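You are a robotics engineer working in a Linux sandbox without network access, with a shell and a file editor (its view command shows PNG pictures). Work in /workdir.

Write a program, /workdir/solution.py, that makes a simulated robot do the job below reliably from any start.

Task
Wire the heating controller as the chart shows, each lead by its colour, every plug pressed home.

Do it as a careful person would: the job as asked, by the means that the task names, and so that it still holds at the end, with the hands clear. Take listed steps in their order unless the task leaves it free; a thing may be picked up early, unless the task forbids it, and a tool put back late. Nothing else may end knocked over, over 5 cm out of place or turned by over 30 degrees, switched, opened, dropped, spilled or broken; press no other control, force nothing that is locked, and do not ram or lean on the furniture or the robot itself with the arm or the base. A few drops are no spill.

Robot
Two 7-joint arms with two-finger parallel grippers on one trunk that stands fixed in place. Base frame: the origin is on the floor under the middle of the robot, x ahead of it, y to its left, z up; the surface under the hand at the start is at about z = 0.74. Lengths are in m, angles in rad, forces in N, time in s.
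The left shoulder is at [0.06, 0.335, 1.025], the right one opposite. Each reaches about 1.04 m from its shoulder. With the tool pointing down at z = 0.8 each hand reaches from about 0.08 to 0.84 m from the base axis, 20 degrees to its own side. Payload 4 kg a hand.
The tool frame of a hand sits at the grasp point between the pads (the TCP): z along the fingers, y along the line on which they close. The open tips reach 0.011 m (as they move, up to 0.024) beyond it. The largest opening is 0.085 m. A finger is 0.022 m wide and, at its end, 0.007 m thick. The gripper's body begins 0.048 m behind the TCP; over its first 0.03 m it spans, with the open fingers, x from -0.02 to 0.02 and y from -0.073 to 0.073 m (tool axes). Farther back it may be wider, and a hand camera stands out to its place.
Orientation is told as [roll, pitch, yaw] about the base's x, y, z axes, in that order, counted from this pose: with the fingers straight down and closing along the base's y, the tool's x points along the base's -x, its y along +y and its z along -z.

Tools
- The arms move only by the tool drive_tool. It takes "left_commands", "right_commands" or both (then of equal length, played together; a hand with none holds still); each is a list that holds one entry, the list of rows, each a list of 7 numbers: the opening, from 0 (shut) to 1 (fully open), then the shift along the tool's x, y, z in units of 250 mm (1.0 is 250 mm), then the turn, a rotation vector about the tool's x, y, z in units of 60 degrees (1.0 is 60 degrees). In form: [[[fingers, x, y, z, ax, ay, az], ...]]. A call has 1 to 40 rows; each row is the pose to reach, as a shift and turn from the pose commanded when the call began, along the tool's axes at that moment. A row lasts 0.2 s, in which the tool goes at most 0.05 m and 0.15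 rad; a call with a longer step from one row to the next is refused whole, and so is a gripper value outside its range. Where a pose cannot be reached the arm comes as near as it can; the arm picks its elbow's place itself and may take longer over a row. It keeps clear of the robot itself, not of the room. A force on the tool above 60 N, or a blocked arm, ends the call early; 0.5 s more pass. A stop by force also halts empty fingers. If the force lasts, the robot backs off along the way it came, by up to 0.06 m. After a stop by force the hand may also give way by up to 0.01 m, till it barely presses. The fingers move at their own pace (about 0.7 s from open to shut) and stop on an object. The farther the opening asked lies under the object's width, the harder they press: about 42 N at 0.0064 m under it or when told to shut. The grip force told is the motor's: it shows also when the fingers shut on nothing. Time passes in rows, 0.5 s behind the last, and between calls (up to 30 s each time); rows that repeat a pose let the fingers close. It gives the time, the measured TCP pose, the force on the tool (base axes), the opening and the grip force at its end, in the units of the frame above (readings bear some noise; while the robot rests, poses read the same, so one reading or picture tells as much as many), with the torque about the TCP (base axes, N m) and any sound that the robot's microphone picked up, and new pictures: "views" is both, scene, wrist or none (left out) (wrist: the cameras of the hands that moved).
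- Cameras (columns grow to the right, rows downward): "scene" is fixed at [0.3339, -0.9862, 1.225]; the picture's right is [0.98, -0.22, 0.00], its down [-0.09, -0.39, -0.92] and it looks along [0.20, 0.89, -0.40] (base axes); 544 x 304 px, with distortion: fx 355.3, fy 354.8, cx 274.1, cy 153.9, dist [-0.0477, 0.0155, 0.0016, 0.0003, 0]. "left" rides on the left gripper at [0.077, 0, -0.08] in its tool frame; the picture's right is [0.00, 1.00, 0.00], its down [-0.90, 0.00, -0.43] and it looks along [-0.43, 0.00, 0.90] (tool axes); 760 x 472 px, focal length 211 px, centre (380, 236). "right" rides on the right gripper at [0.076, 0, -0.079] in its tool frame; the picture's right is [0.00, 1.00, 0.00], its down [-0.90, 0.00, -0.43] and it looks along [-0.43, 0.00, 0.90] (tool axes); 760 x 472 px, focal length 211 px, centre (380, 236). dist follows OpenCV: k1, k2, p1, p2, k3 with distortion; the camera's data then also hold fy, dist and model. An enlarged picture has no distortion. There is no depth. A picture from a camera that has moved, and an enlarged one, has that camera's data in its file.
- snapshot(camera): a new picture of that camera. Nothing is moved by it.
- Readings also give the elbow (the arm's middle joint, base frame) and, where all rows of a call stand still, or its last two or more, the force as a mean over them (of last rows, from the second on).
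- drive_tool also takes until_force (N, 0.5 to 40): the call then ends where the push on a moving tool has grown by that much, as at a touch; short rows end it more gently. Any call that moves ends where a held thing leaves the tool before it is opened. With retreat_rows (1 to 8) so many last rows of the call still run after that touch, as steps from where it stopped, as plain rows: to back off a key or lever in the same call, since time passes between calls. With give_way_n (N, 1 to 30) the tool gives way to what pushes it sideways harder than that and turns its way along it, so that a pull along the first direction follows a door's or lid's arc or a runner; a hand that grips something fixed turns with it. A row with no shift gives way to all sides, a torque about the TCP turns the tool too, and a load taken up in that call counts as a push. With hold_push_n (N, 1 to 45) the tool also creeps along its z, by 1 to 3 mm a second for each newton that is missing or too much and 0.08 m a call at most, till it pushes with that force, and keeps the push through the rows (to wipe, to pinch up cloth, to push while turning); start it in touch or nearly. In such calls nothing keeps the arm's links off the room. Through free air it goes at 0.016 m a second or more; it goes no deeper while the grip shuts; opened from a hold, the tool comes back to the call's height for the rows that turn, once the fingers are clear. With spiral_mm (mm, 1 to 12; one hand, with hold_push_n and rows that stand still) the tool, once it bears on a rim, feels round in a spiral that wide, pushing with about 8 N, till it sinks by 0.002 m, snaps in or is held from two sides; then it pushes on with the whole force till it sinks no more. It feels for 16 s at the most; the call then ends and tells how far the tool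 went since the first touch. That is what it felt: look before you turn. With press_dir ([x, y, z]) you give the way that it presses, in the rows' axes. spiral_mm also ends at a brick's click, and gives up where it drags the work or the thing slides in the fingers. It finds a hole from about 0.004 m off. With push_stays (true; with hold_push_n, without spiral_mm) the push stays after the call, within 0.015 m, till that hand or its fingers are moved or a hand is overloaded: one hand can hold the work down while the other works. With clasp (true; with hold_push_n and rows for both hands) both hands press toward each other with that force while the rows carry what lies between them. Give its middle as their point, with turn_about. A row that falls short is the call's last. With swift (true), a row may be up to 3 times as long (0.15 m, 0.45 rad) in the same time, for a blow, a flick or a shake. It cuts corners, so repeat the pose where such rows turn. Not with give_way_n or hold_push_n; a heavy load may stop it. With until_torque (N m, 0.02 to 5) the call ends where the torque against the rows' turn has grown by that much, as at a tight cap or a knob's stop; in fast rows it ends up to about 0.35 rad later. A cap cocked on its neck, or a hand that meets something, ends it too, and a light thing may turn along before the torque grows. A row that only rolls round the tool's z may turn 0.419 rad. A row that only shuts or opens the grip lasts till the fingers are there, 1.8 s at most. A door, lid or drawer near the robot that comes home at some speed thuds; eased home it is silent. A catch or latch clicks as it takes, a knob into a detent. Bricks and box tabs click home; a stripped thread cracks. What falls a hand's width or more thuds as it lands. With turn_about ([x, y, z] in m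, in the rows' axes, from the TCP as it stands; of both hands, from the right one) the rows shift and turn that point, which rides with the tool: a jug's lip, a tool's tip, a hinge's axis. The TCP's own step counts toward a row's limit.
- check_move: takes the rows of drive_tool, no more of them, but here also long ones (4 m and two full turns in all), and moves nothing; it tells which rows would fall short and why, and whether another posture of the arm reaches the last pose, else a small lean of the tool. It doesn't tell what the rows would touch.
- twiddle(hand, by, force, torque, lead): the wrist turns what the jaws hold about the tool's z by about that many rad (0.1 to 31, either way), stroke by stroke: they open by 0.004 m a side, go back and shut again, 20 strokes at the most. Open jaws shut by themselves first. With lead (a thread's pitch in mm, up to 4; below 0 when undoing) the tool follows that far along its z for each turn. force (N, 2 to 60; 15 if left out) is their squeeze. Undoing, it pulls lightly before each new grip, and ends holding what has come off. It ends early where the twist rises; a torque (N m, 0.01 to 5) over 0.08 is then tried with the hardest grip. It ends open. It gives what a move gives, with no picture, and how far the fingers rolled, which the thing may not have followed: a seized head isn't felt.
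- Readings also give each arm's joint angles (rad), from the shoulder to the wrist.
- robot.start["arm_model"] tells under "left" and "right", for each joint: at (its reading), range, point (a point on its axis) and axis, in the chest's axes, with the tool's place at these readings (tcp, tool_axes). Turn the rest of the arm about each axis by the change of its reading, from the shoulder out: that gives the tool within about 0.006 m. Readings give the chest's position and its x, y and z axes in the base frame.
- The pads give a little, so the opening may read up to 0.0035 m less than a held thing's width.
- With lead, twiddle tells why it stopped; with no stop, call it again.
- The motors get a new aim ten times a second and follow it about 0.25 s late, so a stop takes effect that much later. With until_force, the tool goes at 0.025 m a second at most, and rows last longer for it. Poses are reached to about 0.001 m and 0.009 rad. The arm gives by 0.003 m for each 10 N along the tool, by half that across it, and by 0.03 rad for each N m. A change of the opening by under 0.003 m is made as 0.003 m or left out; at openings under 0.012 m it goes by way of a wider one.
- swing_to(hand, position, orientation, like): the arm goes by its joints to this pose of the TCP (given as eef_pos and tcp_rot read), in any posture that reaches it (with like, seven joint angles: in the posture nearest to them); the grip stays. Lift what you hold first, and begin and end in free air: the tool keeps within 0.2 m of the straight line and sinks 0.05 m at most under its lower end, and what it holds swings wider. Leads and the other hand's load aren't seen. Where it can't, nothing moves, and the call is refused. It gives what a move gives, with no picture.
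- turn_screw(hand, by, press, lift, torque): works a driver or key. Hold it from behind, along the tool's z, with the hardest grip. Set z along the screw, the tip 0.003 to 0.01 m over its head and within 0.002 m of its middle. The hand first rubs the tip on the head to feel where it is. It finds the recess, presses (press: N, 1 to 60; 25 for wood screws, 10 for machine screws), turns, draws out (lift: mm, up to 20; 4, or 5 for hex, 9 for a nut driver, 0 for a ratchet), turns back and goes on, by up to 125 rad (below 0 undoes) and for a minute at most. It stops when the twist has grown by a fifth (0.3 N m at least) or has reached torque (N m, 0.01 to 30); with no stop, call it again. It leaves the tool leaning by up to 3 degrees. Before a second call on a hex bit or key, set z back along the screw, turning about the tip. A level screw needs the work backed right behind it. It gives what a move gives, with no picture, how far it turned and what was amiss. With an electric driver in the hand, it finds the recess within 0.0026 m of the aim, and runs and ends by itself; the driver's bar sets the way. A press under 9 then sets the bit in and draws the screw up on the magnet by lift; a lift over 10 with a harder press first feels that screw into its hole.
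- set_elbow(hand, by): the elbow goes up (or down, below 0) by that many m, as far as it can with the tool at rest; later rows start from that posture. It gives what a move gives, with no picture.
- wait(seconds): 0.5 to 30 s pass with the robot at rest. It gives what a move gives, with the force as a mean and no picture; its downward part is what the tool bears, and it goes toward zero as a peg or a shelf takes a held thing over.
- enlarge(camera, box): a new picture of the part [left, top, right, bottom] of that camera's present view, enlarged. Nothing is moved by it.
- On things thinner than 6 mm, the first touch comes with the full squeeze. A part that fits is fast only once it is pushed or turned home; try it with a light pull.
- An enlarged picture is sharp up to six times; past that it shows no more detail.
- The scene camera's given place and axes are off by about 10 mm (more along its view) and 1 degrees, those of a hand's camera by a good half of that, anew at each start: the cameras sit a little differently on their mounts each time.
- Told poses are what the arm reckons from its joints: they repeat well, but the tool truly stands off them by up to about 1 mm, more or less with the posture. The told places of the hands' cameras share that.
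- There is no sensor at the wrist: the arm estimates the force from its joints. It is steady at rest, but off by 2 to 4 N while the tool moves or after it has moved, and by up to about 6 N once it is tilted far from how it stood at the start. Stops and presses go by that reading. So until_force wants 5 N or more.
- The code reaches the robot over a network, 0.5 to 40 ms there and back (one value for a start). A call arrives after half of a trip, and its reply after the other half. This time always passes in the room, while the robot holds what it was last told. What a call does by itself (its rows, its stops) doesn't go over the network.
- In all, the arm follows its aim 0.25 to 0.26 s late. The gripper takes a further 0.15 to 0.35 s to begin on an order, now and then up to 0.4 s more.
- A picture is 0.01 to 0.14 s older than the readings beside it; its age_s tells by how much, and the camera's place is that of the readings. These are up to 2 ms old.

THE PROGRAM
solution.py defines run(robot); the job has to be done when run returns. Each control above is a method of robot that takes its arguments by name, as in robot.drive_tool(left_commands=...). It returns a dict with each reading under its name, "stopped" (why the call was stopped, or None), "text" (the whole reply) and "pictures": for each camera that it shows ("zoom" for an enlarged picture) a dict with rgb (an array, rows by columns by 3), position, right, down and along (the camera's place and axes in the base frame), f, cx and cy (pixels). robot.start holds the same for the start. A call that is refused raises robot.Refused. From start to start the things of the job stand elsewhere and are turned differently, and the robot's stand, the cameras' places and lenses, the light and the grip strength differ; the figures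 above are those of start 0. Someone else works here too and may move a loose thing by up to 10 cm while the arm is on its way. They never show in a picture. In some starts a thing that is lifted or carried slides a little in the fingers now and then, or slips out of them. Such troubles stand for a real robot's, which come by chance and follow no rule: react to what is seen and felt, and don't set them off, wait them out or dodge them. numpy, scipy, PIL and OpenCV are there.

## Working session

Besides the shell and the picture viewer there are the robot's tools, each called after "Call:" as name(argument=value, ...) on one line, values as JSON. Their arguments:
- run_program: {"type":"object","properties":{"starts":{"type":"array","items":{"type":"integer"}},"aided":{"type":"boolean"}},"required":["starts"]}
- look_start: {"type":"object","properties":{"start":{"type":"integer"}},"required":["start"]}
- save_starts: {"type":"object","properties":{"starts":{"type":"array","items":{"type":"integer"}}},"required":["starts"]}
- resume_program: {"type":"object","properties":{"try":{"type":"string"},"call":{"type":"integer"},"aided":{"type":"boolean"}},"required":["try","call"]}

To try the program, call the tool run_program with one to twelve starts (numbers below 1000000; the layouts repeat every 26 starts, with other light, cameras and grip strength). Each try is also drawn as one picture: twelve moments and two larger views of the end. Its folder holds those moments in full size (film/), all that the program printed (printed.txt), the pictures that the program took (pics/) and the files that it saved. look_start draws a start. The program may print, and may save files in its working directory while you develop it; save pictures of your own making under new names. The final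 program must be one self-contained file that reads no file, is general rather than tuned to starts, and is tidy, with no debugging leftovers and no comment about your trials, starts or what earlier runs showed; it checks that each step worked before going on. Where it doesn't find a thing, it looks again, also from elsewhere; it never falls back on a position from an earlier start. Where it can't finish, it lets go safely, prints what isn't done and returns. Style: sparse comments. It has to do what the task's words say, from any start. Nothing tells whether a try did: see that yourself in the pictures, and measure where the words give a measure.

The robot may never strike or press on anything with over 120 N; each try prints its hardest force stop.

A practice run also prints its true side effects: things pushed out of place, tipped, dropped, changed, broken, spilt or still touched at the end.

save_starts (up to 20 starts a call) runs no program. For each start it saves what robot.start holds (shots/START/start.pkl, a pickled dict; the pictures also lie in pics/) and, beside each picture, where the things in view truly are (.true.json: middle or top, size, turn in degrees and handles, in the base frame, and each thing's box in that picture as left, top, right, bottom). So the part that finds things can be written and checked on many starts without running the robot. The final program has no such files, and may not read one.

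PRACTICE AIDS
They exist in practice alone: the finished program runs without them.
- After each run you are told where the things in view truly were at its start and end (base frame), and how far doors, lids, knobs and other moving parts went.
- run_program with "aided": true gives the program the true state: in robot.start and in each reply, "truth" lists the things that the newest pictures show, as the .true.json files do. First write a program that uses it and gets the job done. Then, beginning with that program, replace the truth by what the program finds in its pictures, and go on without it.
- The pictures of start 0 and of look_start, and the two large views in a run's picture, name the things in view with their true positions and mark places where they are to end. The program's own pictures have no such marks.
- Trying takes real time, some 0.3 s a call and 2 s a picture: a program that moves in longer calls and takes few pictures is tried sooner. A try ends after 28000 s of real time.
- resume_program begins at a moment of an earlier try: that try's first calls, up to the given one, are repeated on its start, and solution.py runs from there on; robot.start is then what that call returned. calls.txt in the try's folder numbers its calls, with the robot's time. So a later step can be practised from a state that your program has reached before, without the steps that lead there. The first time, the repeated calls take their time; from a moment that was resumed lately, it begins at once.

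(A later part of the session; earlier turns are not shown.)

View /workdir/tmp/a.png

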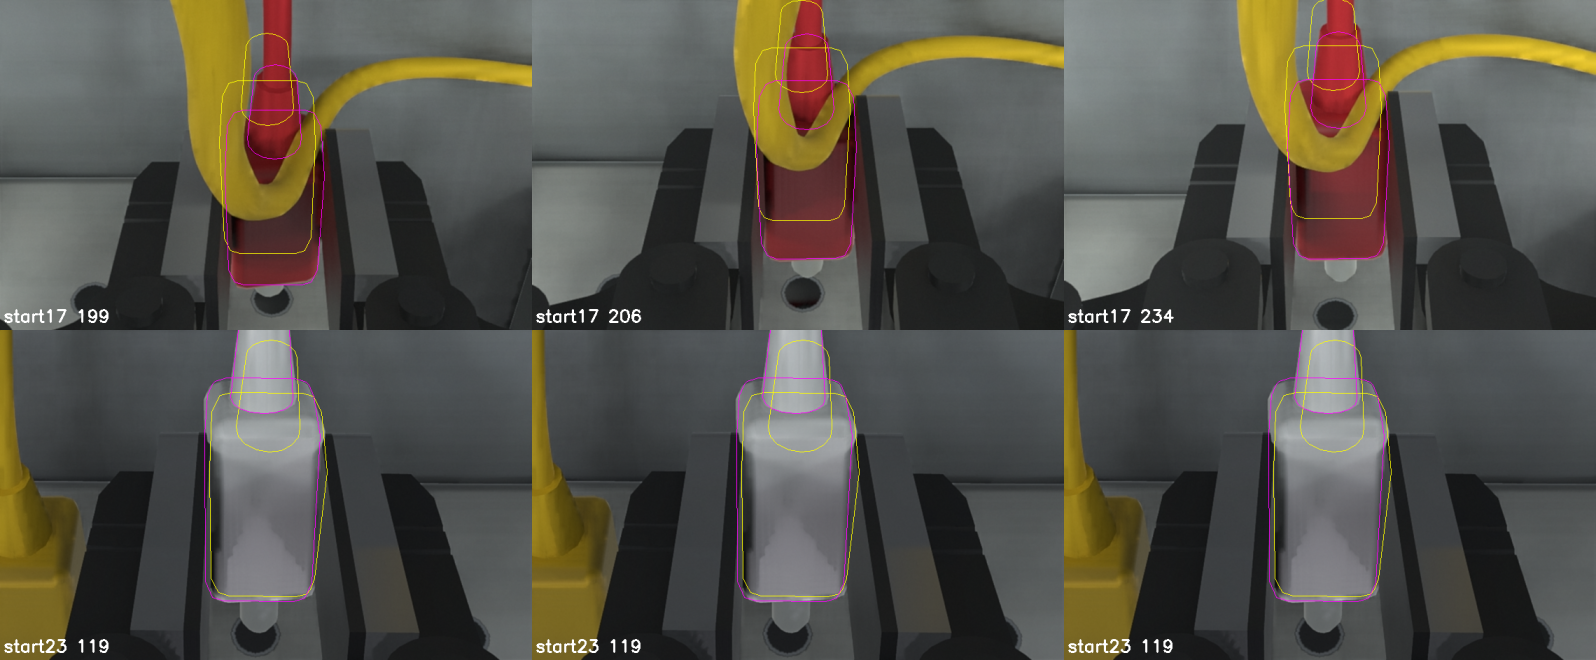

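```bash
cd /workdir && ls src dev && wc -l src/*.py && cat dev/build.sh && cat src/10_head.py src/20_rig.py
```

```text
dev:
ba0.py
ba1.py
base0.py
build.sh
ed.py
hook.py
lib.py
meas.py
mont.py
ov.py

src:
10_head.py
20_rig.py
30_sockets.py
40_plugs.py
45_edges.py
50_plan.py
60_job.py
  157 src/10_head.py
  117 src/20_rig.py
  151 src/30_sockets.py
  247 src/40_plugs.py
   94 src/45_edges.py
   81 src/50_plan.py
  478 src/60_job.py
 1325 total
#!/bin/sh
cd /workdir
if [ "$1" = final ]; then cat src/*.py | grep -v '#dev$' > solution.py; else cat src/*.py dev/hook.py > solution.py; fi
python -m py_compile solution.py && rm -rf __pycache__
"""Wires the heating controller: finds the sockets and the plugs with the hand cameras and presses each plug home."""
import collections
import itertools
from dataclasses import dataclass, replace

import cv2
import numpy as np
from scipy.optimize import least_squares, minimize
from scipy.spatial import cKDTree
from scipy.spatial.transform import Rotation

# The row from the robot's left to its right: each socket's distance from the controller's middle.
SOCKETS = {
    "heating pump": 0.395, "hall valve": 0.290, "tank sensor": 0.185,
    "port 1": 0.085, "port 2": 0.051, "port 3": 0.017, "port 4": -0.017, "port 5": -0.051, "port 6": -0.085,
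    "study valve": -0.185, "room thermostat": -0.290, "outdoor sensor": -0.395,
}
CHART = {
    "red": ("port 1", "heating pump"),
    "green": ("port 2", "study valve"),
    "blue": ("port 3", "hall valve"),
    "white": ("port 4", "room thermostat"),
    "yellow": ("port 5", "tank sensor"),
    "black": ("port 6", "outdoor sensor"),
}
SIDES = np.array(list(SOCKETS.values()))
COLOUR_AT = {socket: colour for colour, ends in CHART.items() for socket in ends}
# Hue in degrees and strength of each coloured lead against the grey table.
HUES = {"red": (27, 0.8), "yellow": (82, 0.9), "green": (165, 0.42), "blue": (244, 0.63)}

TABLE_Z = 0.74
SOCKET_HEIGHT = 0.034
HOLE_RADIUS = 0.003

# A plug in its own frame: origin in the middle of the body, x toward the pin.
HALF_WIDTH = 0.0075
HALF_LENGTH = 0.014
EDGE_RADIUS = 0.0025
PIN_TIP = 0.023
BOOT_END = -0.026
BOOT_RADII = (0.004, 0.003)
CORD_RADIUS = 0.002
CORD_LENGTH = 0.435
LYING_Z = TABLE_Z + HALF_WIDTH
RAISED_REACH = 0.11  # So far from a plug in its socket the cord hangs above the table.

FULL_OPENING = 0.085
FINGER_REACH = 0.0245
FINGER_HALF = 0.011
HANDS = {"left": 1, "right": -1}
UP = np.array([0.0, 0.0, 1.0])
TOOL_DOWN = np.diag([-1.0, 1.0, -1.0])
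rad = np.radians


class Trouble(Exception):
    """A step did not work; the text tells which."""


class Blocked(Trouble):
    """A plug cannot be taken where it lies."""


class Moved(Trouble):
    """A plug is not where it lay, so it has to be looked for again."""


def turn(vector):
    return Rotation.from_rotvec(vector).as_matrix()


def turn_of(axes):
    return Rotation.from_matrix(axes).as_rotvec()


def facing(yaw, pitch=0.0):
    """Axes whose x points along yaw, raised by pitch."""
    cy, sy, cp, sp = np.cos(yaw), np.sin(yaw), np.cos(pitch), np.sin(pitch)
    return np.array([[cy * cp, -sy, -cy * sp], [sy * cp, cy, -sy * sp], [sp, 0.0, cp]])


def wrap(angle):
    return (angle + np.pi) % (2 * np.pi) - np.pi


@dataclass
class Pose:
    p: np.ndarray
    R: np.ndarray

    def __matmul__(self, other):
        return Pose(self.p + self.R @ other.p, self.R @ other.R)

    def inverse(self):
        return Pose(-self.R.T @ self.p, self.R.T)

    def point(self, local):
        return self.p + np.asarray(local) @ self.R.T

    def local(self, points):
        return (np.asarray(points) - self.p) @ self.R

    def shifted(self, by):
        return Pose(self.p + by, self.R)

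    @property
    def yaw(self):
        return np.arctan2(self.R[1, 0], self.R[0, 0])


def tool_at(position, yaw=0.0, tilt=0.0):
    """A hand pointing down, leaning back by tilt, its camera behind it as seen along yaw."""
    return Pose(np.array(position, float), facing(yaw, tilt) @ TOOL_DOWN)


@dataclass
class View:
    rgb: np.ndarray
    camera: Pose
    f: float
    middle: np.ndarray

    @classmethod
    def of(cls, picture, mount=np.zeros(6)):
        """A camera's picture, its pose corrected by the error of the mount."""
        axes = np.column_stack([picture["right"], picture["down"], picture["along"]])
        camera = Pose(np.array(picture["position"], float), axes)
        return cls(picture["rgb"], camera, picture["f"], np.array([picture["cx"], picture["cy"]]) - 0.5).mounted(mount)

    def mounted(self, mount):
        return replace(self, camera=self.camera @ Pose(mount[:3], turn(mount[3:])))

    def depth(self, points):
        return self.camera.local(points)[..., 2]

    def project(self, points):
        local = self.camera.local(points)
        return self.middle + self.f * local[..., :2] / np.maximum(local[..., 2:], 1e-3)

    def cast(self, pixels, z):
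        flat = (np.asarray(pixels, float) - self.middle) / self.f
        rays = np.concatenate([flat, np.ones_like(flat[..., :1])], -1) @ self.camera.R.T
        return self.camera.p + rays * (z - self.camera.p[2]) / np.minimum(rays[..., 2:], -1e-3)

    def shows(self, points, margin=0):
        pixels = self.project(points)
        size = np.array(self.rgb.shape[1::-1])
        return ((pixels >= margin) & (pixels <= size - 1 - margin)).all(-1) & (self.depth(points) > 0.02)


def sample(image, pixels):
    flat = np.asarray(pixels, np.float32).reshape(-1, 2)
    grid = np.resize(flat, (-(-len(flat) // 256), 256, 2))
    values = cv2.remap(image, grid, None, cv2.INTER_LINEAR, borderMode=cv2.BORDER_REPLICATE)
    return values.reshape((-1,) + image.shape[2:])[:len(flat)].reshape(np.shape(pixels)[:-1] + image.shape[2:])


class Rig:
    """The robot's two arms and hand cameras."""

    def __init__(self, robot):
        self.robot = robot
        self.reading = dict(robot.start)
        self.aim = {hand: self.pose(hand) for hand in HANDS}
        self.opening = {hand: self.width(hand) for hand in HANDS}
        self.mount = {hand: np.zeros(6) for hand in HANDS}
        self.lens = {}
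        for hand in HANDS:
            view = View.of(robot.start["pictures"][hand])
            self.lens[hand] = replace(view, camera=self.pose(hand).inverse() @ view.camera)
        self.sounds = ""

    def pose(self, hand):
        axes = Rotation.from_euler("xyz", self.reading[hand + "_tcp_rot"]).as_matrix() @ TOOL_DOWN
        return Pose(np.array(self.reading[hand + "_eef_pos"], float), axes)

    def width(self, hand):
        return self.reading[hand + "_width"]

    def force(self, hand):
        return np.array(self.reading[hand + "_wrist_force"], float)

    @staticmethod
    def pose_row(pose, opening):
        return np.r_[np.clip(opening / FULL_OPENING, 0, 1), pose.p / 0.25, turn_of(pose.R) / rad(60)].tolist()

    @staticmethod
    def steps(start, path, step):
        poses = []
        for goal in path:
            twist = turn_of(start.R.T @ goal.R)
            count = np.linalg.norm(goal.p - start.p) / step, np.linalg.norm(twist) / min(0.13, 5 * step)
            count = int(max(1, *np.ceil(count)))
            parts = np.arange(1, count + 1) / count
            poses += [Pose(start.p + part * (goal.p - start.p), start.R @ turn(part * twist)) for part in parts]
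            start = goal
        return poses

    def drive(self, paths, step=0.045, dwell=0, touching=False, **options):
        """Moves the hands through their poses. Returns why that was stopped, or None.

        In touch the arm lags behind its aim, so the aim is carried on; in free air it is taken from the readings.
        """
        left = {hand: self.steps(self.aim[hand], path, step) for hand, path in paths.items()}
        total = max(map(len, left.values())) + dwell
        left = {hand: poses + poses[-1:] * (total - len(poses)) for hand, poses in left.items()}
        while total:
            rows = {hand: [self.pose_row(self.aim[hand].inverse() @ pose, self.opening[hand]) for pose in poses[:40]]
                    for hand, poses in left.items()}
            turned = np.max([np.linalg.norm(np.array(own)[:, 4:], axis=1) for own in rows.values()], 0)
            count = max(1, int(np.cumprod(turned < 2.5).sum()))
            reply = self.robot.drive_tool(**{hand + "_commands": [own[:count]] for hand, own in rows.items()}, **options)
            self.reading.update(reply)
            self.sounds += " " + str(reply.get("heard") or "")
            total -= count
            for hand, poses in left.items():
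                carried = not reply["stopped"] and (touching or total)
                self.aim[hand] = poses[count - 1] if carried else self.pose(hand)
                del poses[:count]
            if reply["stopped"]:
                return reply["stopped"]
        return None

    def move(self, hand, *path, **options):
        return self.drive({hand: path}, **options)

    def reaches(self, paths):
        """Whether the hands can go through these poses; nothing moves."""
        count = max(map(len, paths.values()))
        arguments = {}
        for hand, path in paths.items():
            poses = [self.aim[hand].inverse() @ pose for pose in [*path, *path[-1:] * (count - len(path))]]
            arguments[hand + "_commands"] = [[self.pose_row(pose, self.opening[hand]) for pose in poses]]
        try:
            return "every row is in reach" in self.robot.check_move(**arguments)
        except self.robot.Refused:
            return False

    def flip_wrist(self, hand):
        """Takes the wrist's other posture, in which the last joint has room to turn either way."""
        angles = np.array(self.reading[hand + "_joint angles"], float)
        if abs(angles[6]) < np.pi / 2:
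            return
        angles[4:] = wrap(angles[4] + np.pi), -angles[5], wrap(angles[6] + np.pi)
        try:
            self.reading.update(self.robot.swing_to(hand=hand, position=self.reading[hand + "_eef_pos"],
                                                    orientation=self.reading[hand + "_tcp_rot"], like=angles.tolist()))
        except self.robot.Refused:
            return
        self.aim[hand] = self.pose(hand)

    def relax(self, hand):
        """Takes the push off a hand that is in touch."""
        self.move(hand, self.pose(hand), step=0.004, touching=True)

    def grip(self, hand, opening):
        self.opening[hand] = opening
        return self.move(hand, self.aim[hand], touching=True, dwell=1)

    def view_from(self, hand, tool):
        """What the hand's camera would take in from that pose."""
        return replace(self.lens[hand], camera=tool @ self.lens[hand].camera).mounted(self.mount[hand])

    def look(self, hand, zoom, point=None, place=(0.5, 0.5), corrected=True):
        """An enlarged picture round a point, or else round a place given as parts of the whole picture."""
        whole = self.view_from(hand, self.pose(hand))
        size = np.array(whole.rgb.shape[1::-1])
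        middle = size * place if point is None else whole.project(point)
        extent = np.round(size / zoom)
        corner = np.clip(np.round(middle - extent / 2), 0, size - extent)
        reply = self.robot.enlarge(camera=hand, box=[int(v) for v in (*corner, *(corner + extent))])
        return View.of(reply["pictures"]["zoom"], self.mount[hand] * corrected)
```

```bash
cd /workdir && cat src/60_job.py
```

```text
def pinch_at(place, yaw, tilt, clearance):
    """The hand's pose with its fingertips that far over the table, either side of a place."""
    tool = tool_at([*place[:2], TABLE_Z + clearance + FINGER_HALF * np.sin(tilt)], yaw, tilt)
    return tool.shifted(-FINGER_REACH * tool.R[:, 2])


def level_hold(tilt, clearance, ahead=0.0):
    """The pose in the hand of a plug that lay flat and was taken so far ahead of its middle."""
    return pinch_at([ahead, 0], 0, tilt, clearance).inverse() @ Pose(LYING_Z * UP, np.eye(3))


def within(points, ahead, aside):
    """The points in a range along x and a range to either side of it."""
    x, y = points[:, 0], np.abs(points[:, 1])
    return points[(x > ahead[0]) & (x < ahead[1]) & (y >= aside[0]) & (y < aside[1])]


def any_within(points, ahead, aside):
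    return len(within(points, ahead, aside)) > 15


def hand_for(y):
    return "left" if y > 0 else "right"


def other_than(hand):
    return "right" if hand == "left" else "left"


class Job:
    PLUG_OPENING = 0.021
    CORD_OPENING = 0.013
    TILTS = rad([15, 25, 30])
    CARRY_Z = TABLE_Z + 0.07
    STAND_OFF = 0.022
    # The rim of the fingers, their links, the gripper's body and its camera, in the tool frame.
    HAND = np.array([[x, y * side, z] for side in (-1, 1) for x, y, z in (
        (-0.011, 0.019, 0.0245), (0.011, 0.019, 0.0245), (-0.014, 0.05, -0.015), (0.014, 0.05, -0.015),
        (-0.02, 0.07, -0.05), (0.02, 0.07, -0.05), (-0.045, 0.04, -0.1), (0.105, 0.045, -0.07))])

    def __init__(self, rig):
        self.rig = rig
        self.row = None
        self.seated = set()
        self.unsure = set()
        self.failures = collections.Counter()
        self.vain_tugs = []

    def home(self, socket, out=0.0):
        """A plug's pose in that socket, or so far out of it."""
        return self.row @ Pose(np.array([-HALF_LENGTH - out, SOCKETS[socket], 0.0]), np.eye(3))

    def clear_of_row(self, tool):
        x, _, z = self.row.local(tool.point(self.HAND)).T
        return bool(np.all(x < np.where(z < 0.09, 0.001, 0.06)))

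    def parked(self, hand):
        return tool_at([0.42, 0.52 * HANDS[hand], 1.0])

    def can_go(self, hand, *path):
        rig, other = self.rig, other_than(hand)
        return all(map(self.clear_of_row, path)) and rig.reaches({hand: [rig.aim[hand], *path], other: [self.parked(other)]})

    def approach(self, hand, pose, opening=PLUG_OPENING):
        """Takes one hand over its work and the other out of the way."""
        rig, other = self.rig, other_than(hand)
        rig.opening[hand] = opening
        above = pose.shifted(max(0.0, min(0.93, rig.aim[hand].p[2]) - pose.p[2]) * UP)
        stop = rig.drive({hand: [rig.aim[hand]] * 2 + [above, pose], other: [self.parked(other)]}, dwell=2)
        if stop or np.linalg.norm(rig.pose(hand).p - pose.p) > 0.004:
            raise Trouble("the hand did not get to its place")

    def lower(self, hand, pose):
        """Comes straight down to a pose, ready to stop at a touch. Returns by how much it stayed above."""
        rig = self.rig
        rig.move(hand, pose.shifted(0.05 * UP), step=0.02, dwell=1)
        rig.move(hand, pose, step=0.005, until_force=8, touching=True)
        return rig.pose(hand).p[2] - pose.p[2]

    def let_go(self):
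        rig = self.rig
        for hand in HANDS:
            if rig.pose(hand).p[2] < 0.89:
                if rig.opening[hand] == 0:
                    rig.grip(hand, self.CORD_OPENING if rig.width(hand) < 0.008 else self.PLUG_OPENING)
                rig.move(hand, rig.aim[hand].shifted(0.045 * UP), step=0.015)
                rig.move(hand, rig.aim[hand].shifted([-0.02, 0, max(0.01, 0.92 - rig.aim[hand].p[2])]))

    # Looking

    def table_map(self, view, scale):
        table = TableMap(view, self.row, scale)
        for socket in self.seated:
            table.leave_out(Plug(COLOUR_AT[socket], self.home(socket)))
        return table

    def overview(self):
        """Looks over the table, from other places too while a plug is missing."""
        rig = self.rig
        rig.opening = dict.fromkeys(HANDS, FULL_OPENING)
        stations = [(-0.125, 0.24, 0.245), (-0.17, 0.14, 0.22), (-0.06, 0.33, 0.22), (-0.04, 0.12, 0.2), (-0.21, 0.33, 0.25)]
        maps, found = [], {colour: [] for colour in CHART}
        for x, y, z in stations:
            rig.drive({hand: [self.row @ tool_at([x, y * sign, z])] for hand, sign in HANDS.items()}, dwell=2)
            for hand in HANDS:
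                maps.append(self.table_map(rig.look(hand, 1.75, place=(0.5, 0)), 0.001))
                for colour, ends in CHART.items():
                    if not self.seated.issuperset(ends):
                        found[colour] = distinct(found[colour] + maps[-1].plugs(colour))[:len(set(ends) - self.seated)]
            if sum(plug.quality > 0.35 for plugs in found.values() for plug in plugs) + len(self.seated) == len(SOCKETS):
                break
        plugs = {}
        for colour, ends in CHART.items():
            pairings = (dict(zip(sockets, found[colour])) for sockets in itertools.permutations(sorted(set(ends) - self.seated)))
            plugs.update(min(pairings, key=lambda pairs: sum(
                (self.row.local(plug.pose.p)[1] - SOCKETS[socket]) ** 2 for socket, plug in pairs.items())))
        points = {colour: np.vstack([table.places[table.masks[colour] & (self.row.local(table.places)[..., 1] * sign > -0.01)]
                                     for table, sign in zip(maps, HANDS.values())]) for colour in CHART}
        return Scene(maps, plugs, points, maps[0].crossings() | maps[1].crossings())

    def inspect(self):
        """Looks at each plug in its socket. Returns those that may not be home, with how far they seem out."""
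        rig = self.rig
        rig.opening = dict.fromkeys(HANDS, FULL_OPENING)
        guesses = np.array([[x, y, 0, 0, 0] for x in np.arange(-9, 2.1, 0.5) for y in (-0.7, 0, 0.7)])
        depths = {hand: {} for hand in HANDS}
        for side, inner in ((0.34, False), (0.125, True)):
            rig.drive({hand: [self.row @ tool_at([-0.01, side * sign, 0.146])] for hand, sign in HANDS.items()}, dwell=2)
            for socket in sorted(self.seated):
                if (abs(SOCKETS[socket]) < 0.24) == inner:
                    NOTE.update(socket=socket)  #dev
                    hand = hand_for(SOCKETS[socket])
                    view = rig.look(hand, 6, self.home(socket, 0.006).p)
                    fit = EdgeFit(view, COLOUR_AT[socket], self.home(socket), HALF_LENGTH)
                    _, offsets, score = fit.best(guesses, np.array([3.0, 0.5, 0.15, 1.5, 0.7]))
                    say("%s %.1f/%.2f" % (socket[:1] + socket[-2:], offsets[0], score))  #dev
                    if score > 0.3:
                        depths[hand][socket] = 0.001 * offsets[0]
        doubtful = dict.fromkeys(self.seated.difference(*depths.values()), 0.0)
        for seen in depths.values():
            # A camera's own error shifts all the plugs that it sees alike.
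            usual = np.clip(np.median([*seen.values(), 0.0]), 0, 0.0015)
            doubtful.update({socket: min(usual - depth, 0.009) for socket, depth in seen.items() if usual - depth > 0.001})
        return doubtful

    # Picking

    def choose_grasp(self, plug, socket):
        middle = (plug.pose.p[1] + self.home(socket).p[1]) / 2
        for tilt in self.TILTS:
            for hand in sorted(HANDS, key=lambda hand: -HANDS[hand] * middle):
                grasp = pinch_at(plug.pose.p, plug.pose.yaw, tilt, 0.001)
                pressed = self.home(socket) @ level_hold(tilt, 0.001).inverse()
                if self.can_go(hand, grasp.shifted(0.1 * UP), grasp, grasp.shifted(0.06 * UP), pressed.shifted(0.04 * UP), pressed):
                    return hand, tilt
        raise Blocked("no hand can take the plug where it lies")

    def close_look(self, hand, tilt, plug):
        """Hovers over the plug till it is seen where it was expected."""
        for _ in range(3):
            hover = pinch_at(plug.pose.p, plug.pose.yaw, tilt, 0.1)
            if not self.clear_of_row(hover.shifted(-0.1 * UP)):
                break
            self.approach(hand, hover)
            table = self.table_map(self.rig.look(hand, 4.5, plug.pose.p), 0.0004)
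            seen = min(table.plugs(plug.colour), key=lambda seen: np.linalg.norm(seen.pose.p - plug.pose.p), default=None)
            if seen is None or np.linalg.norm(seen.pose.p - plug.pose.p) > 0.04 or np.cos(seen.pose.yaw - plug.pose.yaw) < 0.7:
                break
            if np.linalg.norm(seen.pose.p - plug.pose.p) < 0.008 and abs(wrap(seen.pose.yaw - plug.pose.yaw)) < rad(10):
                return seen, table
            plug = seen
        raise Trouble("the plug is not where it was seen")

    def under_cord(self, plug, table):
        """Whether a cord lies on the plug, or hangs where the fingers would come down."""
        strangers = table.strangers(plug)
        if any_within(strangers, (-0.015, 0.018), (0, 0.0068)) and any_within(strangers, (-0.011, 0.015), (0, 0.006)):
            return True
        for socket in self.seated:
            cord = table.places[table.masks[COLOUR_AT[socket]] & ~table.covered_by(plug.pose, 0.004)]
            raised = cord[gaps(cord, [self.home(socket).p]) < RAISED_REACH - 0.02]
            if any_within(plug.pose.local(raised), (-0.012, 0.024), (0, 0.022)):
                return True
        return False

    def free_part(self, plug, tilt, table):
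        """How far ahead of the plug's middle the fingers find room between it and other plugs, or None."""
        neighbours = table.strangers(plug, 0.004)
        for ahead in (0.0, -0.003, -0.006, -0.009, 0.004, 0.008, 0.012, 0.016):
            if (not any_within(neighbours, (ahead - 0.0135, ahead + 0.0135), (0, 0.0195))
                    and self.clear_of_row(pinch_at(plug.pose.point([ahead, 0, 0]), plug.pose.yaw, tilt, 0))):
                return ahead
        return None

    def pick(self, hand, tilt, plug, ahead, table):
        """Takes the plug by its sides and lifts it. Returns its pose in the hand."""
        rig = self.rig
        strangers = table.strangers(plug)
        clearance = 0.0048 if any_within(strangers, (ahead - 0.017, ahead + 0.017), (0.006, 0.024)) else 0.0015
        grasp = pinch_at(plug.pose.point([ahead, 0, 0]), plug.pose.yaw, tilt, clearance)
        short = self.lower(hand, grasp)
        if short + clearance > 0.0085:
            raise Blocked("the fingers met something beside the plug")
        rig.grip(hand, 0)
        held = level_hold(tilt, clearance + rig.pose(hand).p[2] - grasp.p[2], ahead)
        NOTE.update(held=(held.p, held.R)); say("a%.0f c%.0f w%.1f" % (1000 * ahead, 1000 * clearance, 1000 * rig.width(hand)))  #dev
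        if rig.width(hand) < 0.0132:
            raise Trouble("the fingers missed the plug")
        if rig.width(hand) > 0.0165:
            raise Blocked("the fingers did not shut on the plug alone")
        if any_within(strangers, (0.013, 0.028), (0, 0.004)):
            rig.move(hand, rig.aim[hand].shifted(-0.025 * plug.pose.R[:, 0] + 0.002 * UP), step=0.01)
        self.carry(hand, rig.aim[hand].shifted((self.CARRY_Z - LYING_Z) * UP))
        return held

    def carry(self, hand, *path, step=0.02):
        stop = self.rig.move(hand, *path, step=step, dwell=1)
        if np.linalg.norm(self.rig.force(hand)) > 8: say("F", self.rig.force(hand).round())  #dev
        if self.rig.width(hand) < 0.012:
            raise Moved("the plug slipped out of the fingers")
        if stop:
            raise Trouble("the carry was stopped: " + stop)

    def on_table(self, place):
        x, y, _ = self.row.local(place)
        return -0.28 < x < -0.08 and abs(y) < 0.48

    def slack(self, colour, place):
        """How much cord is left over between the lead's seated plug, if any, and a place."""
        anchors = [self.home(end).point([BOOT_END, 0, 0]) for end in self.seated.intersection(CHART[colour])]
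        return CORD_LENGTH - gaps([place], anchors)[0] if anchors else np.inf

    def set_down(self, hand, pose, held):
        rig = self.rig
        down = pose.shifted(0.003 * UP) @ held.inverse()
        up = rig.aim[hand].shifted([-0.02, 0, max(0.0, self.CARRY_Z - (rig.aim[hand] @ held).p[2])])
        rig.move(hand, up, down.shifted((self.CARRY_Z - LYING_Z) * UP), step=0.02)
        self.lower(hand, down)

    def open_place(self, hand, plug, held, scene):
        """Where to lay a held plug so that there is room round it."""
        everything = cKDTree(np.vstack(list(scene.points.values())))
        options = []
        for way, length in itertools.product(rad(np.arange(0, 360, 20)), (0.04, 0.06, 0.08, 0.1)):
            pose = Pose(plug.pose.p + length * facing(way)[:, 0], facing(np.clip(plug.pose.yaw, -0.6, 0.6)))
            if self.on_table(pose.p) and self.slack(plug.colour, pose.p) > 0.08:
                room = everything.query(pose.point(np.outer([-0.012, 0.012], [1, 0, 0])))[0].min()
                options.append((min(room, 0.035) - 0.05 * length + 0.005 * np.cos(way - plug.pose.yaw), pose))
        for _, pose in sorted(options, key=lambda option: -option[0])[:8]:
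            if self.can_go(hand, pose @ held.inverse()):
                return pose
        return plug.pose

    def best_pull(self, plug, grasp, length, others):
        """The shift of a hand, holding the cord that far from the plug, that leaves the plug most room; and its worth."""
        options = []
        for way, far in itertools.product(rad(np.arange(0, 360, 15)), (0.04, 0.06, 0.08, 0.1, 0.12)):
            shift = far * facing(way)[:, 0]
            line = (plug.pose.p - grasp.p - shift) * [1, 1, 0]
            drawn = np.linalg.norm(line) - length
            trailing = Pose(plug.pose.p - drawn * line / np.linalg.norm(line), facing(np.arctan2(line[1], line[0])))
            if (drawn > 0.025 and self.on_table(trailing.p) and self.row.local(grasp.p + shift)[0] > -0.38
                    and self.slack(plug.colour, grasp.p + shift) > length + 0.015 and self.clear_of_row(grasp.shifted(shift))):
                room = min(others.query(trailing.point(np.outer([-0.015, 0, 0.015], [1, 0, 0])))[0].min(), 0.035)
                path = np.outer(np.linspace(0.2, 1, 15), shift) + [*grasp.p[:2], LYING_Z]
                passage = min(others.query(path)[0].min(), 0.016)
                swing = 0.01 * wrap(trailing.yaw - plug.pose.yaw) ** 2 + 0.003 * trailing.yaw ** 2
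                options.append((room + 5 * passage - 0.05 * far - swing, shift))
        return max(options, key=lambda option: option[0], default=(None, None))

    def tugs(self, plug, scene):
        """The ways to draw a plug into the open by its cord, the best first: the hand's pose at the cord and its shift."""
        table = min(scene.maps, key=lambda table: gaps([plug.pose.p], [table.view.camera.p])[0])
        cord = table.cord_from(plug)
        own = scene.points[plug.colour]
        own = own[gaps(own, np.vstack([cord, plug.pose.point(np.outer([-0.015, 0, 0.015], [1, 0, 0]))])) > 0.012]
        others = cKDTree(np.vstack([own, np.zeros(3), *(scene.points[colour] for colour in CHART if colour != plug.colour)]))
        options = []
        for index in range(3, len(cord) - 2):
            along = cord[index - 1] - cord[index + 1]
            along *= 1 if along[0] > -0.002 else -1
            place = table.view.cast(table.view.project(cord[index]), TABLE_Z + CORD_RADIUS)
            grasp = pinch_at(place, np.arctan2(along[1], along[0]), 0, 0.0005)
            worth, shift = self.best_pull(plug, grasp, 0.005 * index - BOOT_END, others)
            if shift is not None and self.clear_of_row(grasp):
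                room = others.query(cord[index - 2:index + 3])[0].min()
                worth += 8 * min(room, 0.015) + min(room, 0.022) - 0.0007 * index
                worth -= np.clip(0.12 - 4 * gaps(self.vain_tugs, [place]), 0, None).sum() if self.vain_tugs else 0
                options.append((worth, grasp, shift))
        return [option[1:] for option in sorted(options, key=lambda option: -option[0])]

    def pull_free(self, socket, scene):
        rig, plug = self.rig, scene.plugs[socket]
        for grasp, shift in self.tugs(plug, scene):
            hand = hand_for(grasp.p[1] + shift[1] / 2)
            if self.can_go(hand, grasp.shifted(0.1 * UP), grasp, grasp.shifted(shift)):
                break
        else:
            raise Trouble("the cord cannot be taken either")
        spot = Pose(np.array([*grasp.p[:2], LYING_Z]), grasp.R @ TOOL_DOWN)
        self.vain_tugs.append(spot.p)
        say("tug", plug.pose.local(spot.p)[:2].round(3), shift[:2].round(3)); NOTE.update(tug=(spot.p, shift))  #dev
        self.approach(hand, grasp.shifted(0.1 * UP), self.CORD_OPENING)
        table = self.table_map(rig.look(hand, 4.5, spot.p), 0.0004)
        cord = within(spot.local(table.places[table.masks[plug.colour]]), (-0.008, 0.008), (0, 0.009))
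        if len(cord) < 100:
            raise Trouble("the cord is not where it was seen")
        grasp = grasp.shifted(np.median(cord[:, 1]) * spot.R[:, 1])
        if self.lower(hand, grasp) > 0.003:
            raise Trouble("the fingers met something beside the cord")
        rig.grip(hand, 0)
        say("w%.1f" % (1000 * rig.width(hand)))  #dev
        if not 0.001 < rig.width(hand) < 0.0075:
            raise Trouble("the fingers did not shut on the cord alone")
        if not rig.move(hand, grasp.shifted(0.01 * UP), grasp.shifted(shift + 0.01 * UP), step=0.004, until_force=5):
            self.vain_tugs.pop()
        else: print("tug stopped", rig.force(hand).round(), (rig.pose(hand).p - grasp.p).round(3))  #dev

    # Plugging in

    def check_hold(self, hand, colour, held):
        """The plug's pose in the hand as the camera sees it; small differences from the felt one are noise."""
        expected = self.rig.pose(hand) @ held
        seen, offsets, score = held_plug(self.rig.look(hand, 6, expected.p), colour, expected)
        say("[%.1f %.1f %.0f %.2f]" % (offsets[0], offsets[2], offsets[4], score))  #dev
        tip = expected.local(seen.point([PIN_TIP, 0, 0])) - [PIN_TIP, 0, 0]
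        if score < 0.3 or (abs(tip[0]) < 0.002 and abs(tip[2]) < 0.0015 and abs(offsets[4]) < 2.5):
            return held
        return held @ Pose(offsets[:3] * [0.001, 0, 0.001], facing(0, rad(offsets[4])))

    def press(self, hand, socket, held, aside=(0.0, 0.0)):
        """Pushes the plug at its socket, with a wiggle if it binds. Returns whether it went home."""
        rig = self.rig
        heard = len(rig.sounds)
        mouth = Pose(np.array([HALF_LENGTH, 0, 0]), np.eye(3))

        def push(beyond, pitch=0.0):
            aim = self.home(socket) @ mouth @ Pose(np.array([beyond, *aside]), facing(0, rad(pitch))) @ mouth.inverse()
            stop = rig.move(hand, aim @ held.inverse(), step=0.003, dwell=1, touching=True)
            out = -self.home(socket).local((rig.pose(hand) @ held).p)[0]
            say("%.1f/%.0fN" % (1000 * out, -rig.force(hand)[0]))  #dev
            return np.inf if stop or rig.width(hand) < 0.012 else out

        def snapped():
            return "snap" in rig.sounds[heard:]

        out = push(0.0)
        if out < 0.0078 or snapped():
            out = push(0.011)
            for pitch in (5, -5):
                if 0.0015 < out < 0.0078 and not snapped():
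                    out = push(0.011, pitch)
        rig.relax(hand)
        say("snap" if snapped() else "-")  #dev
        return out < (0.004 if snapped() else 0.0015)

    def insert(self, hand, socket, held):
        rig = self.rig
        before = self.home(socket, self.STAND_OFF) @ held.inverse()
        above = before.shifted((self.CARRY_Z - self.row.p[2]) * UP)
        self.carry(hand, above.shifted(-0.03 * self.row.R[:, 0]), above, step=0.025)
        self.carry(hand, before, step=0.012)
        for aside in np.array([(0, 0), (0, 0), (0, -2.5), (0, 2.5), (2.5, 0), (-2.5, 0)]) * 0.001:
            held = self.check_hold(hand, COLOUR_AT[socket], held)
            pressed = self.home(socket) @ held.inverse()
            if not self.clear_of_row(pressed) or not rig.reaches({hand: [pressed]}):
                raise Trouble("the plug sits too askew in the fingers")
            before = self.home(socket, self.STAND_OFF) @ held.inverse()
            self.carry(hand, before.shifted(self.row.R @ [0.008, *aside]), step=0.008)
            if self.press(hand, socket, held, aside):
                return
            self.carry(hand, rig.pose(hand).shifted(-0.016 * self.row.R[:, 0]), before, step=0.005)
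        raise Trouble("the plug does not go into its socket")

    def wire(self, socket, scene):
        hand, tilt = self.choose_grasp(scene.plugs[socket], socket)
        say(hand[0], round(np.degrees(tilt)))  #dev
        plug, table = self.close_look(hand, tilt, scene.plugs[socket])
        ahead = self.free_part(plug, tilt, table)
        if self.failures[socket] % 4 != 3:
            if self.under_cord(plug, table):
                raise Blocked("the plug is under a cord")
            if ahead is None:
                raise Blocked("another plug lies against it")
        ahead = ahead or 0.0
        held = self.pick(hand, tilt, plug, ahead, table)
        if ahead > 0:
            self.set_down(hand, self.open_place(hand, plug, held, scene), held)
            raise Moved("it could be taken by its front only, and was laid in the open")
        try:
            self.insert(hand, socket, held)
        except Trouble:
            if self.rig.width(hand) > 0.012:
                self.set_down(hand, plug.pose, held)
            raise
        self.seated.add(socket)

    def press_again(self, socket, out):
        """Feels for the plug in a socket and presses it home; an empty socket is to be wired anew."""
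        rig = self.rig
        held = level_hold(self.TILTS[0], 0.003)
        grasp = self.home(socket, out) @ held.inverse()
        hand = hand_for(grasp.p[1])
        self.approach(hand, grasp.shifted(0.1 * UP))
        if self.lower(hand, grasp) > 0.005:
            raise Trouble("the fingers met something beside the socket")
        rig.grip(hand, 0)
        if rig.width(hand) < 0.012:
            self.seated.remove(socket)
        elif not self.press(hand, socket, held):
            raise Trouble("the plug does not go home")

    def attempt(self, socket, step, *arguments):
        """Runs a step and leaves the hands open and raised. Returns the trouble it met, or None."""
        try:
            step(socket, *arguments)
        except (Trouble, self.rig.robot.Refused) as trouble:
            print(f"{COLOUR_AT[socket]} plug, {socket}: {trouble}")
            return trouble
        finally:
            self.let_go()
        return None

    def wire_loose(self):
        while len(self.seated) < len(SOCKETS) and self.failures.total() < 40:
            NOTE.clear(); NOTE.update(seated=set(self.seated), n=len(LOG))  #dev
            scene = self.overview()
            if not scene.plugs:
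                return
            planner = Planner(scene, {socket: self.home(socket) for socket in SOCKETS}, self.failures)
            socket = planner.next_socket()
            note_plan(self, planner, socket)  #dev
            self.rig.sounds = ""
            trouble = self.attempt(socket, self.wire, scene)
            if trouble:
                self.failures[socket] += 1
                if isinstance(trouble, Blocked) or (self.failures[socket] % 2 == 0 and not isinstance(trouble, Moved)):
                    self.attempt(socket, self.pull_free, scene)
            if set(self.rig.sounds.split()) - {"snap"}: print("heard", self.rig.sounds.split())  #dev
            if "pop" in self.rig.sounds and len(self.seated) < len(SOCKETS):
                self.secure()

    def secure(self):
        """Presses home whatever has worked loose. Returns whether all seated plugs were found home."""
        say("\ninspect")  #dev
        doubtful = self.inspect()
        if doubtful: print("again", {k: round(1000 * float(v), 1) for k, v in doubtful.items()})  #dev
        self.unsure = {socket for socket, out in sorted(doubtful.items()) if self.attempt(socket, self.press_again, out)}
        return not doubtful

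    def run(self):
        rig = self.rig
        rig.drive({hand: [tool_at([0.42, 0.3 * sign, 1.0])] for hand, sign in HANDS.items()}, dwell=1)
        for hand in HANDS:
            rig.flip_wrist(hand)
        self.row = Survey(rig).run()
        for _ in range(4):
            self.wire_loose()
            if self.secure() and len(self.seated) == len(SOCKETS):
                break
        NOTE.clear(); NOTE.update(seated=set(self.seated), n=len(LOG)); self.overview()  #dev

    def withdraw(self):
        self.let_go()
        self.rig.opening = dict.fromkeys(HANDS, FULL_OPENING)
        self.rig.drive({hand: [self.rig.aim[hand].shifted(0.05 * UP), tool_at([0.42, 0.3 * sign, 1.0])]
                        for hand, sign in HANDS.items()})


def run(robot):
    job = Job(Rig(robot))
    try:
        job.run()
    except (Trouble, robot.Refused) as trouble:
        print("Stopped:", trouble)
    job.withdraw()
    missing = [f"{COLOUR_AT[socket]} plug to {socket}" for socket in SOCKETS if socket not in job.seated - job.unsure]
    print("Not done: " + ", ".join(missing) if missing else "All twelve plugs are home.")
```

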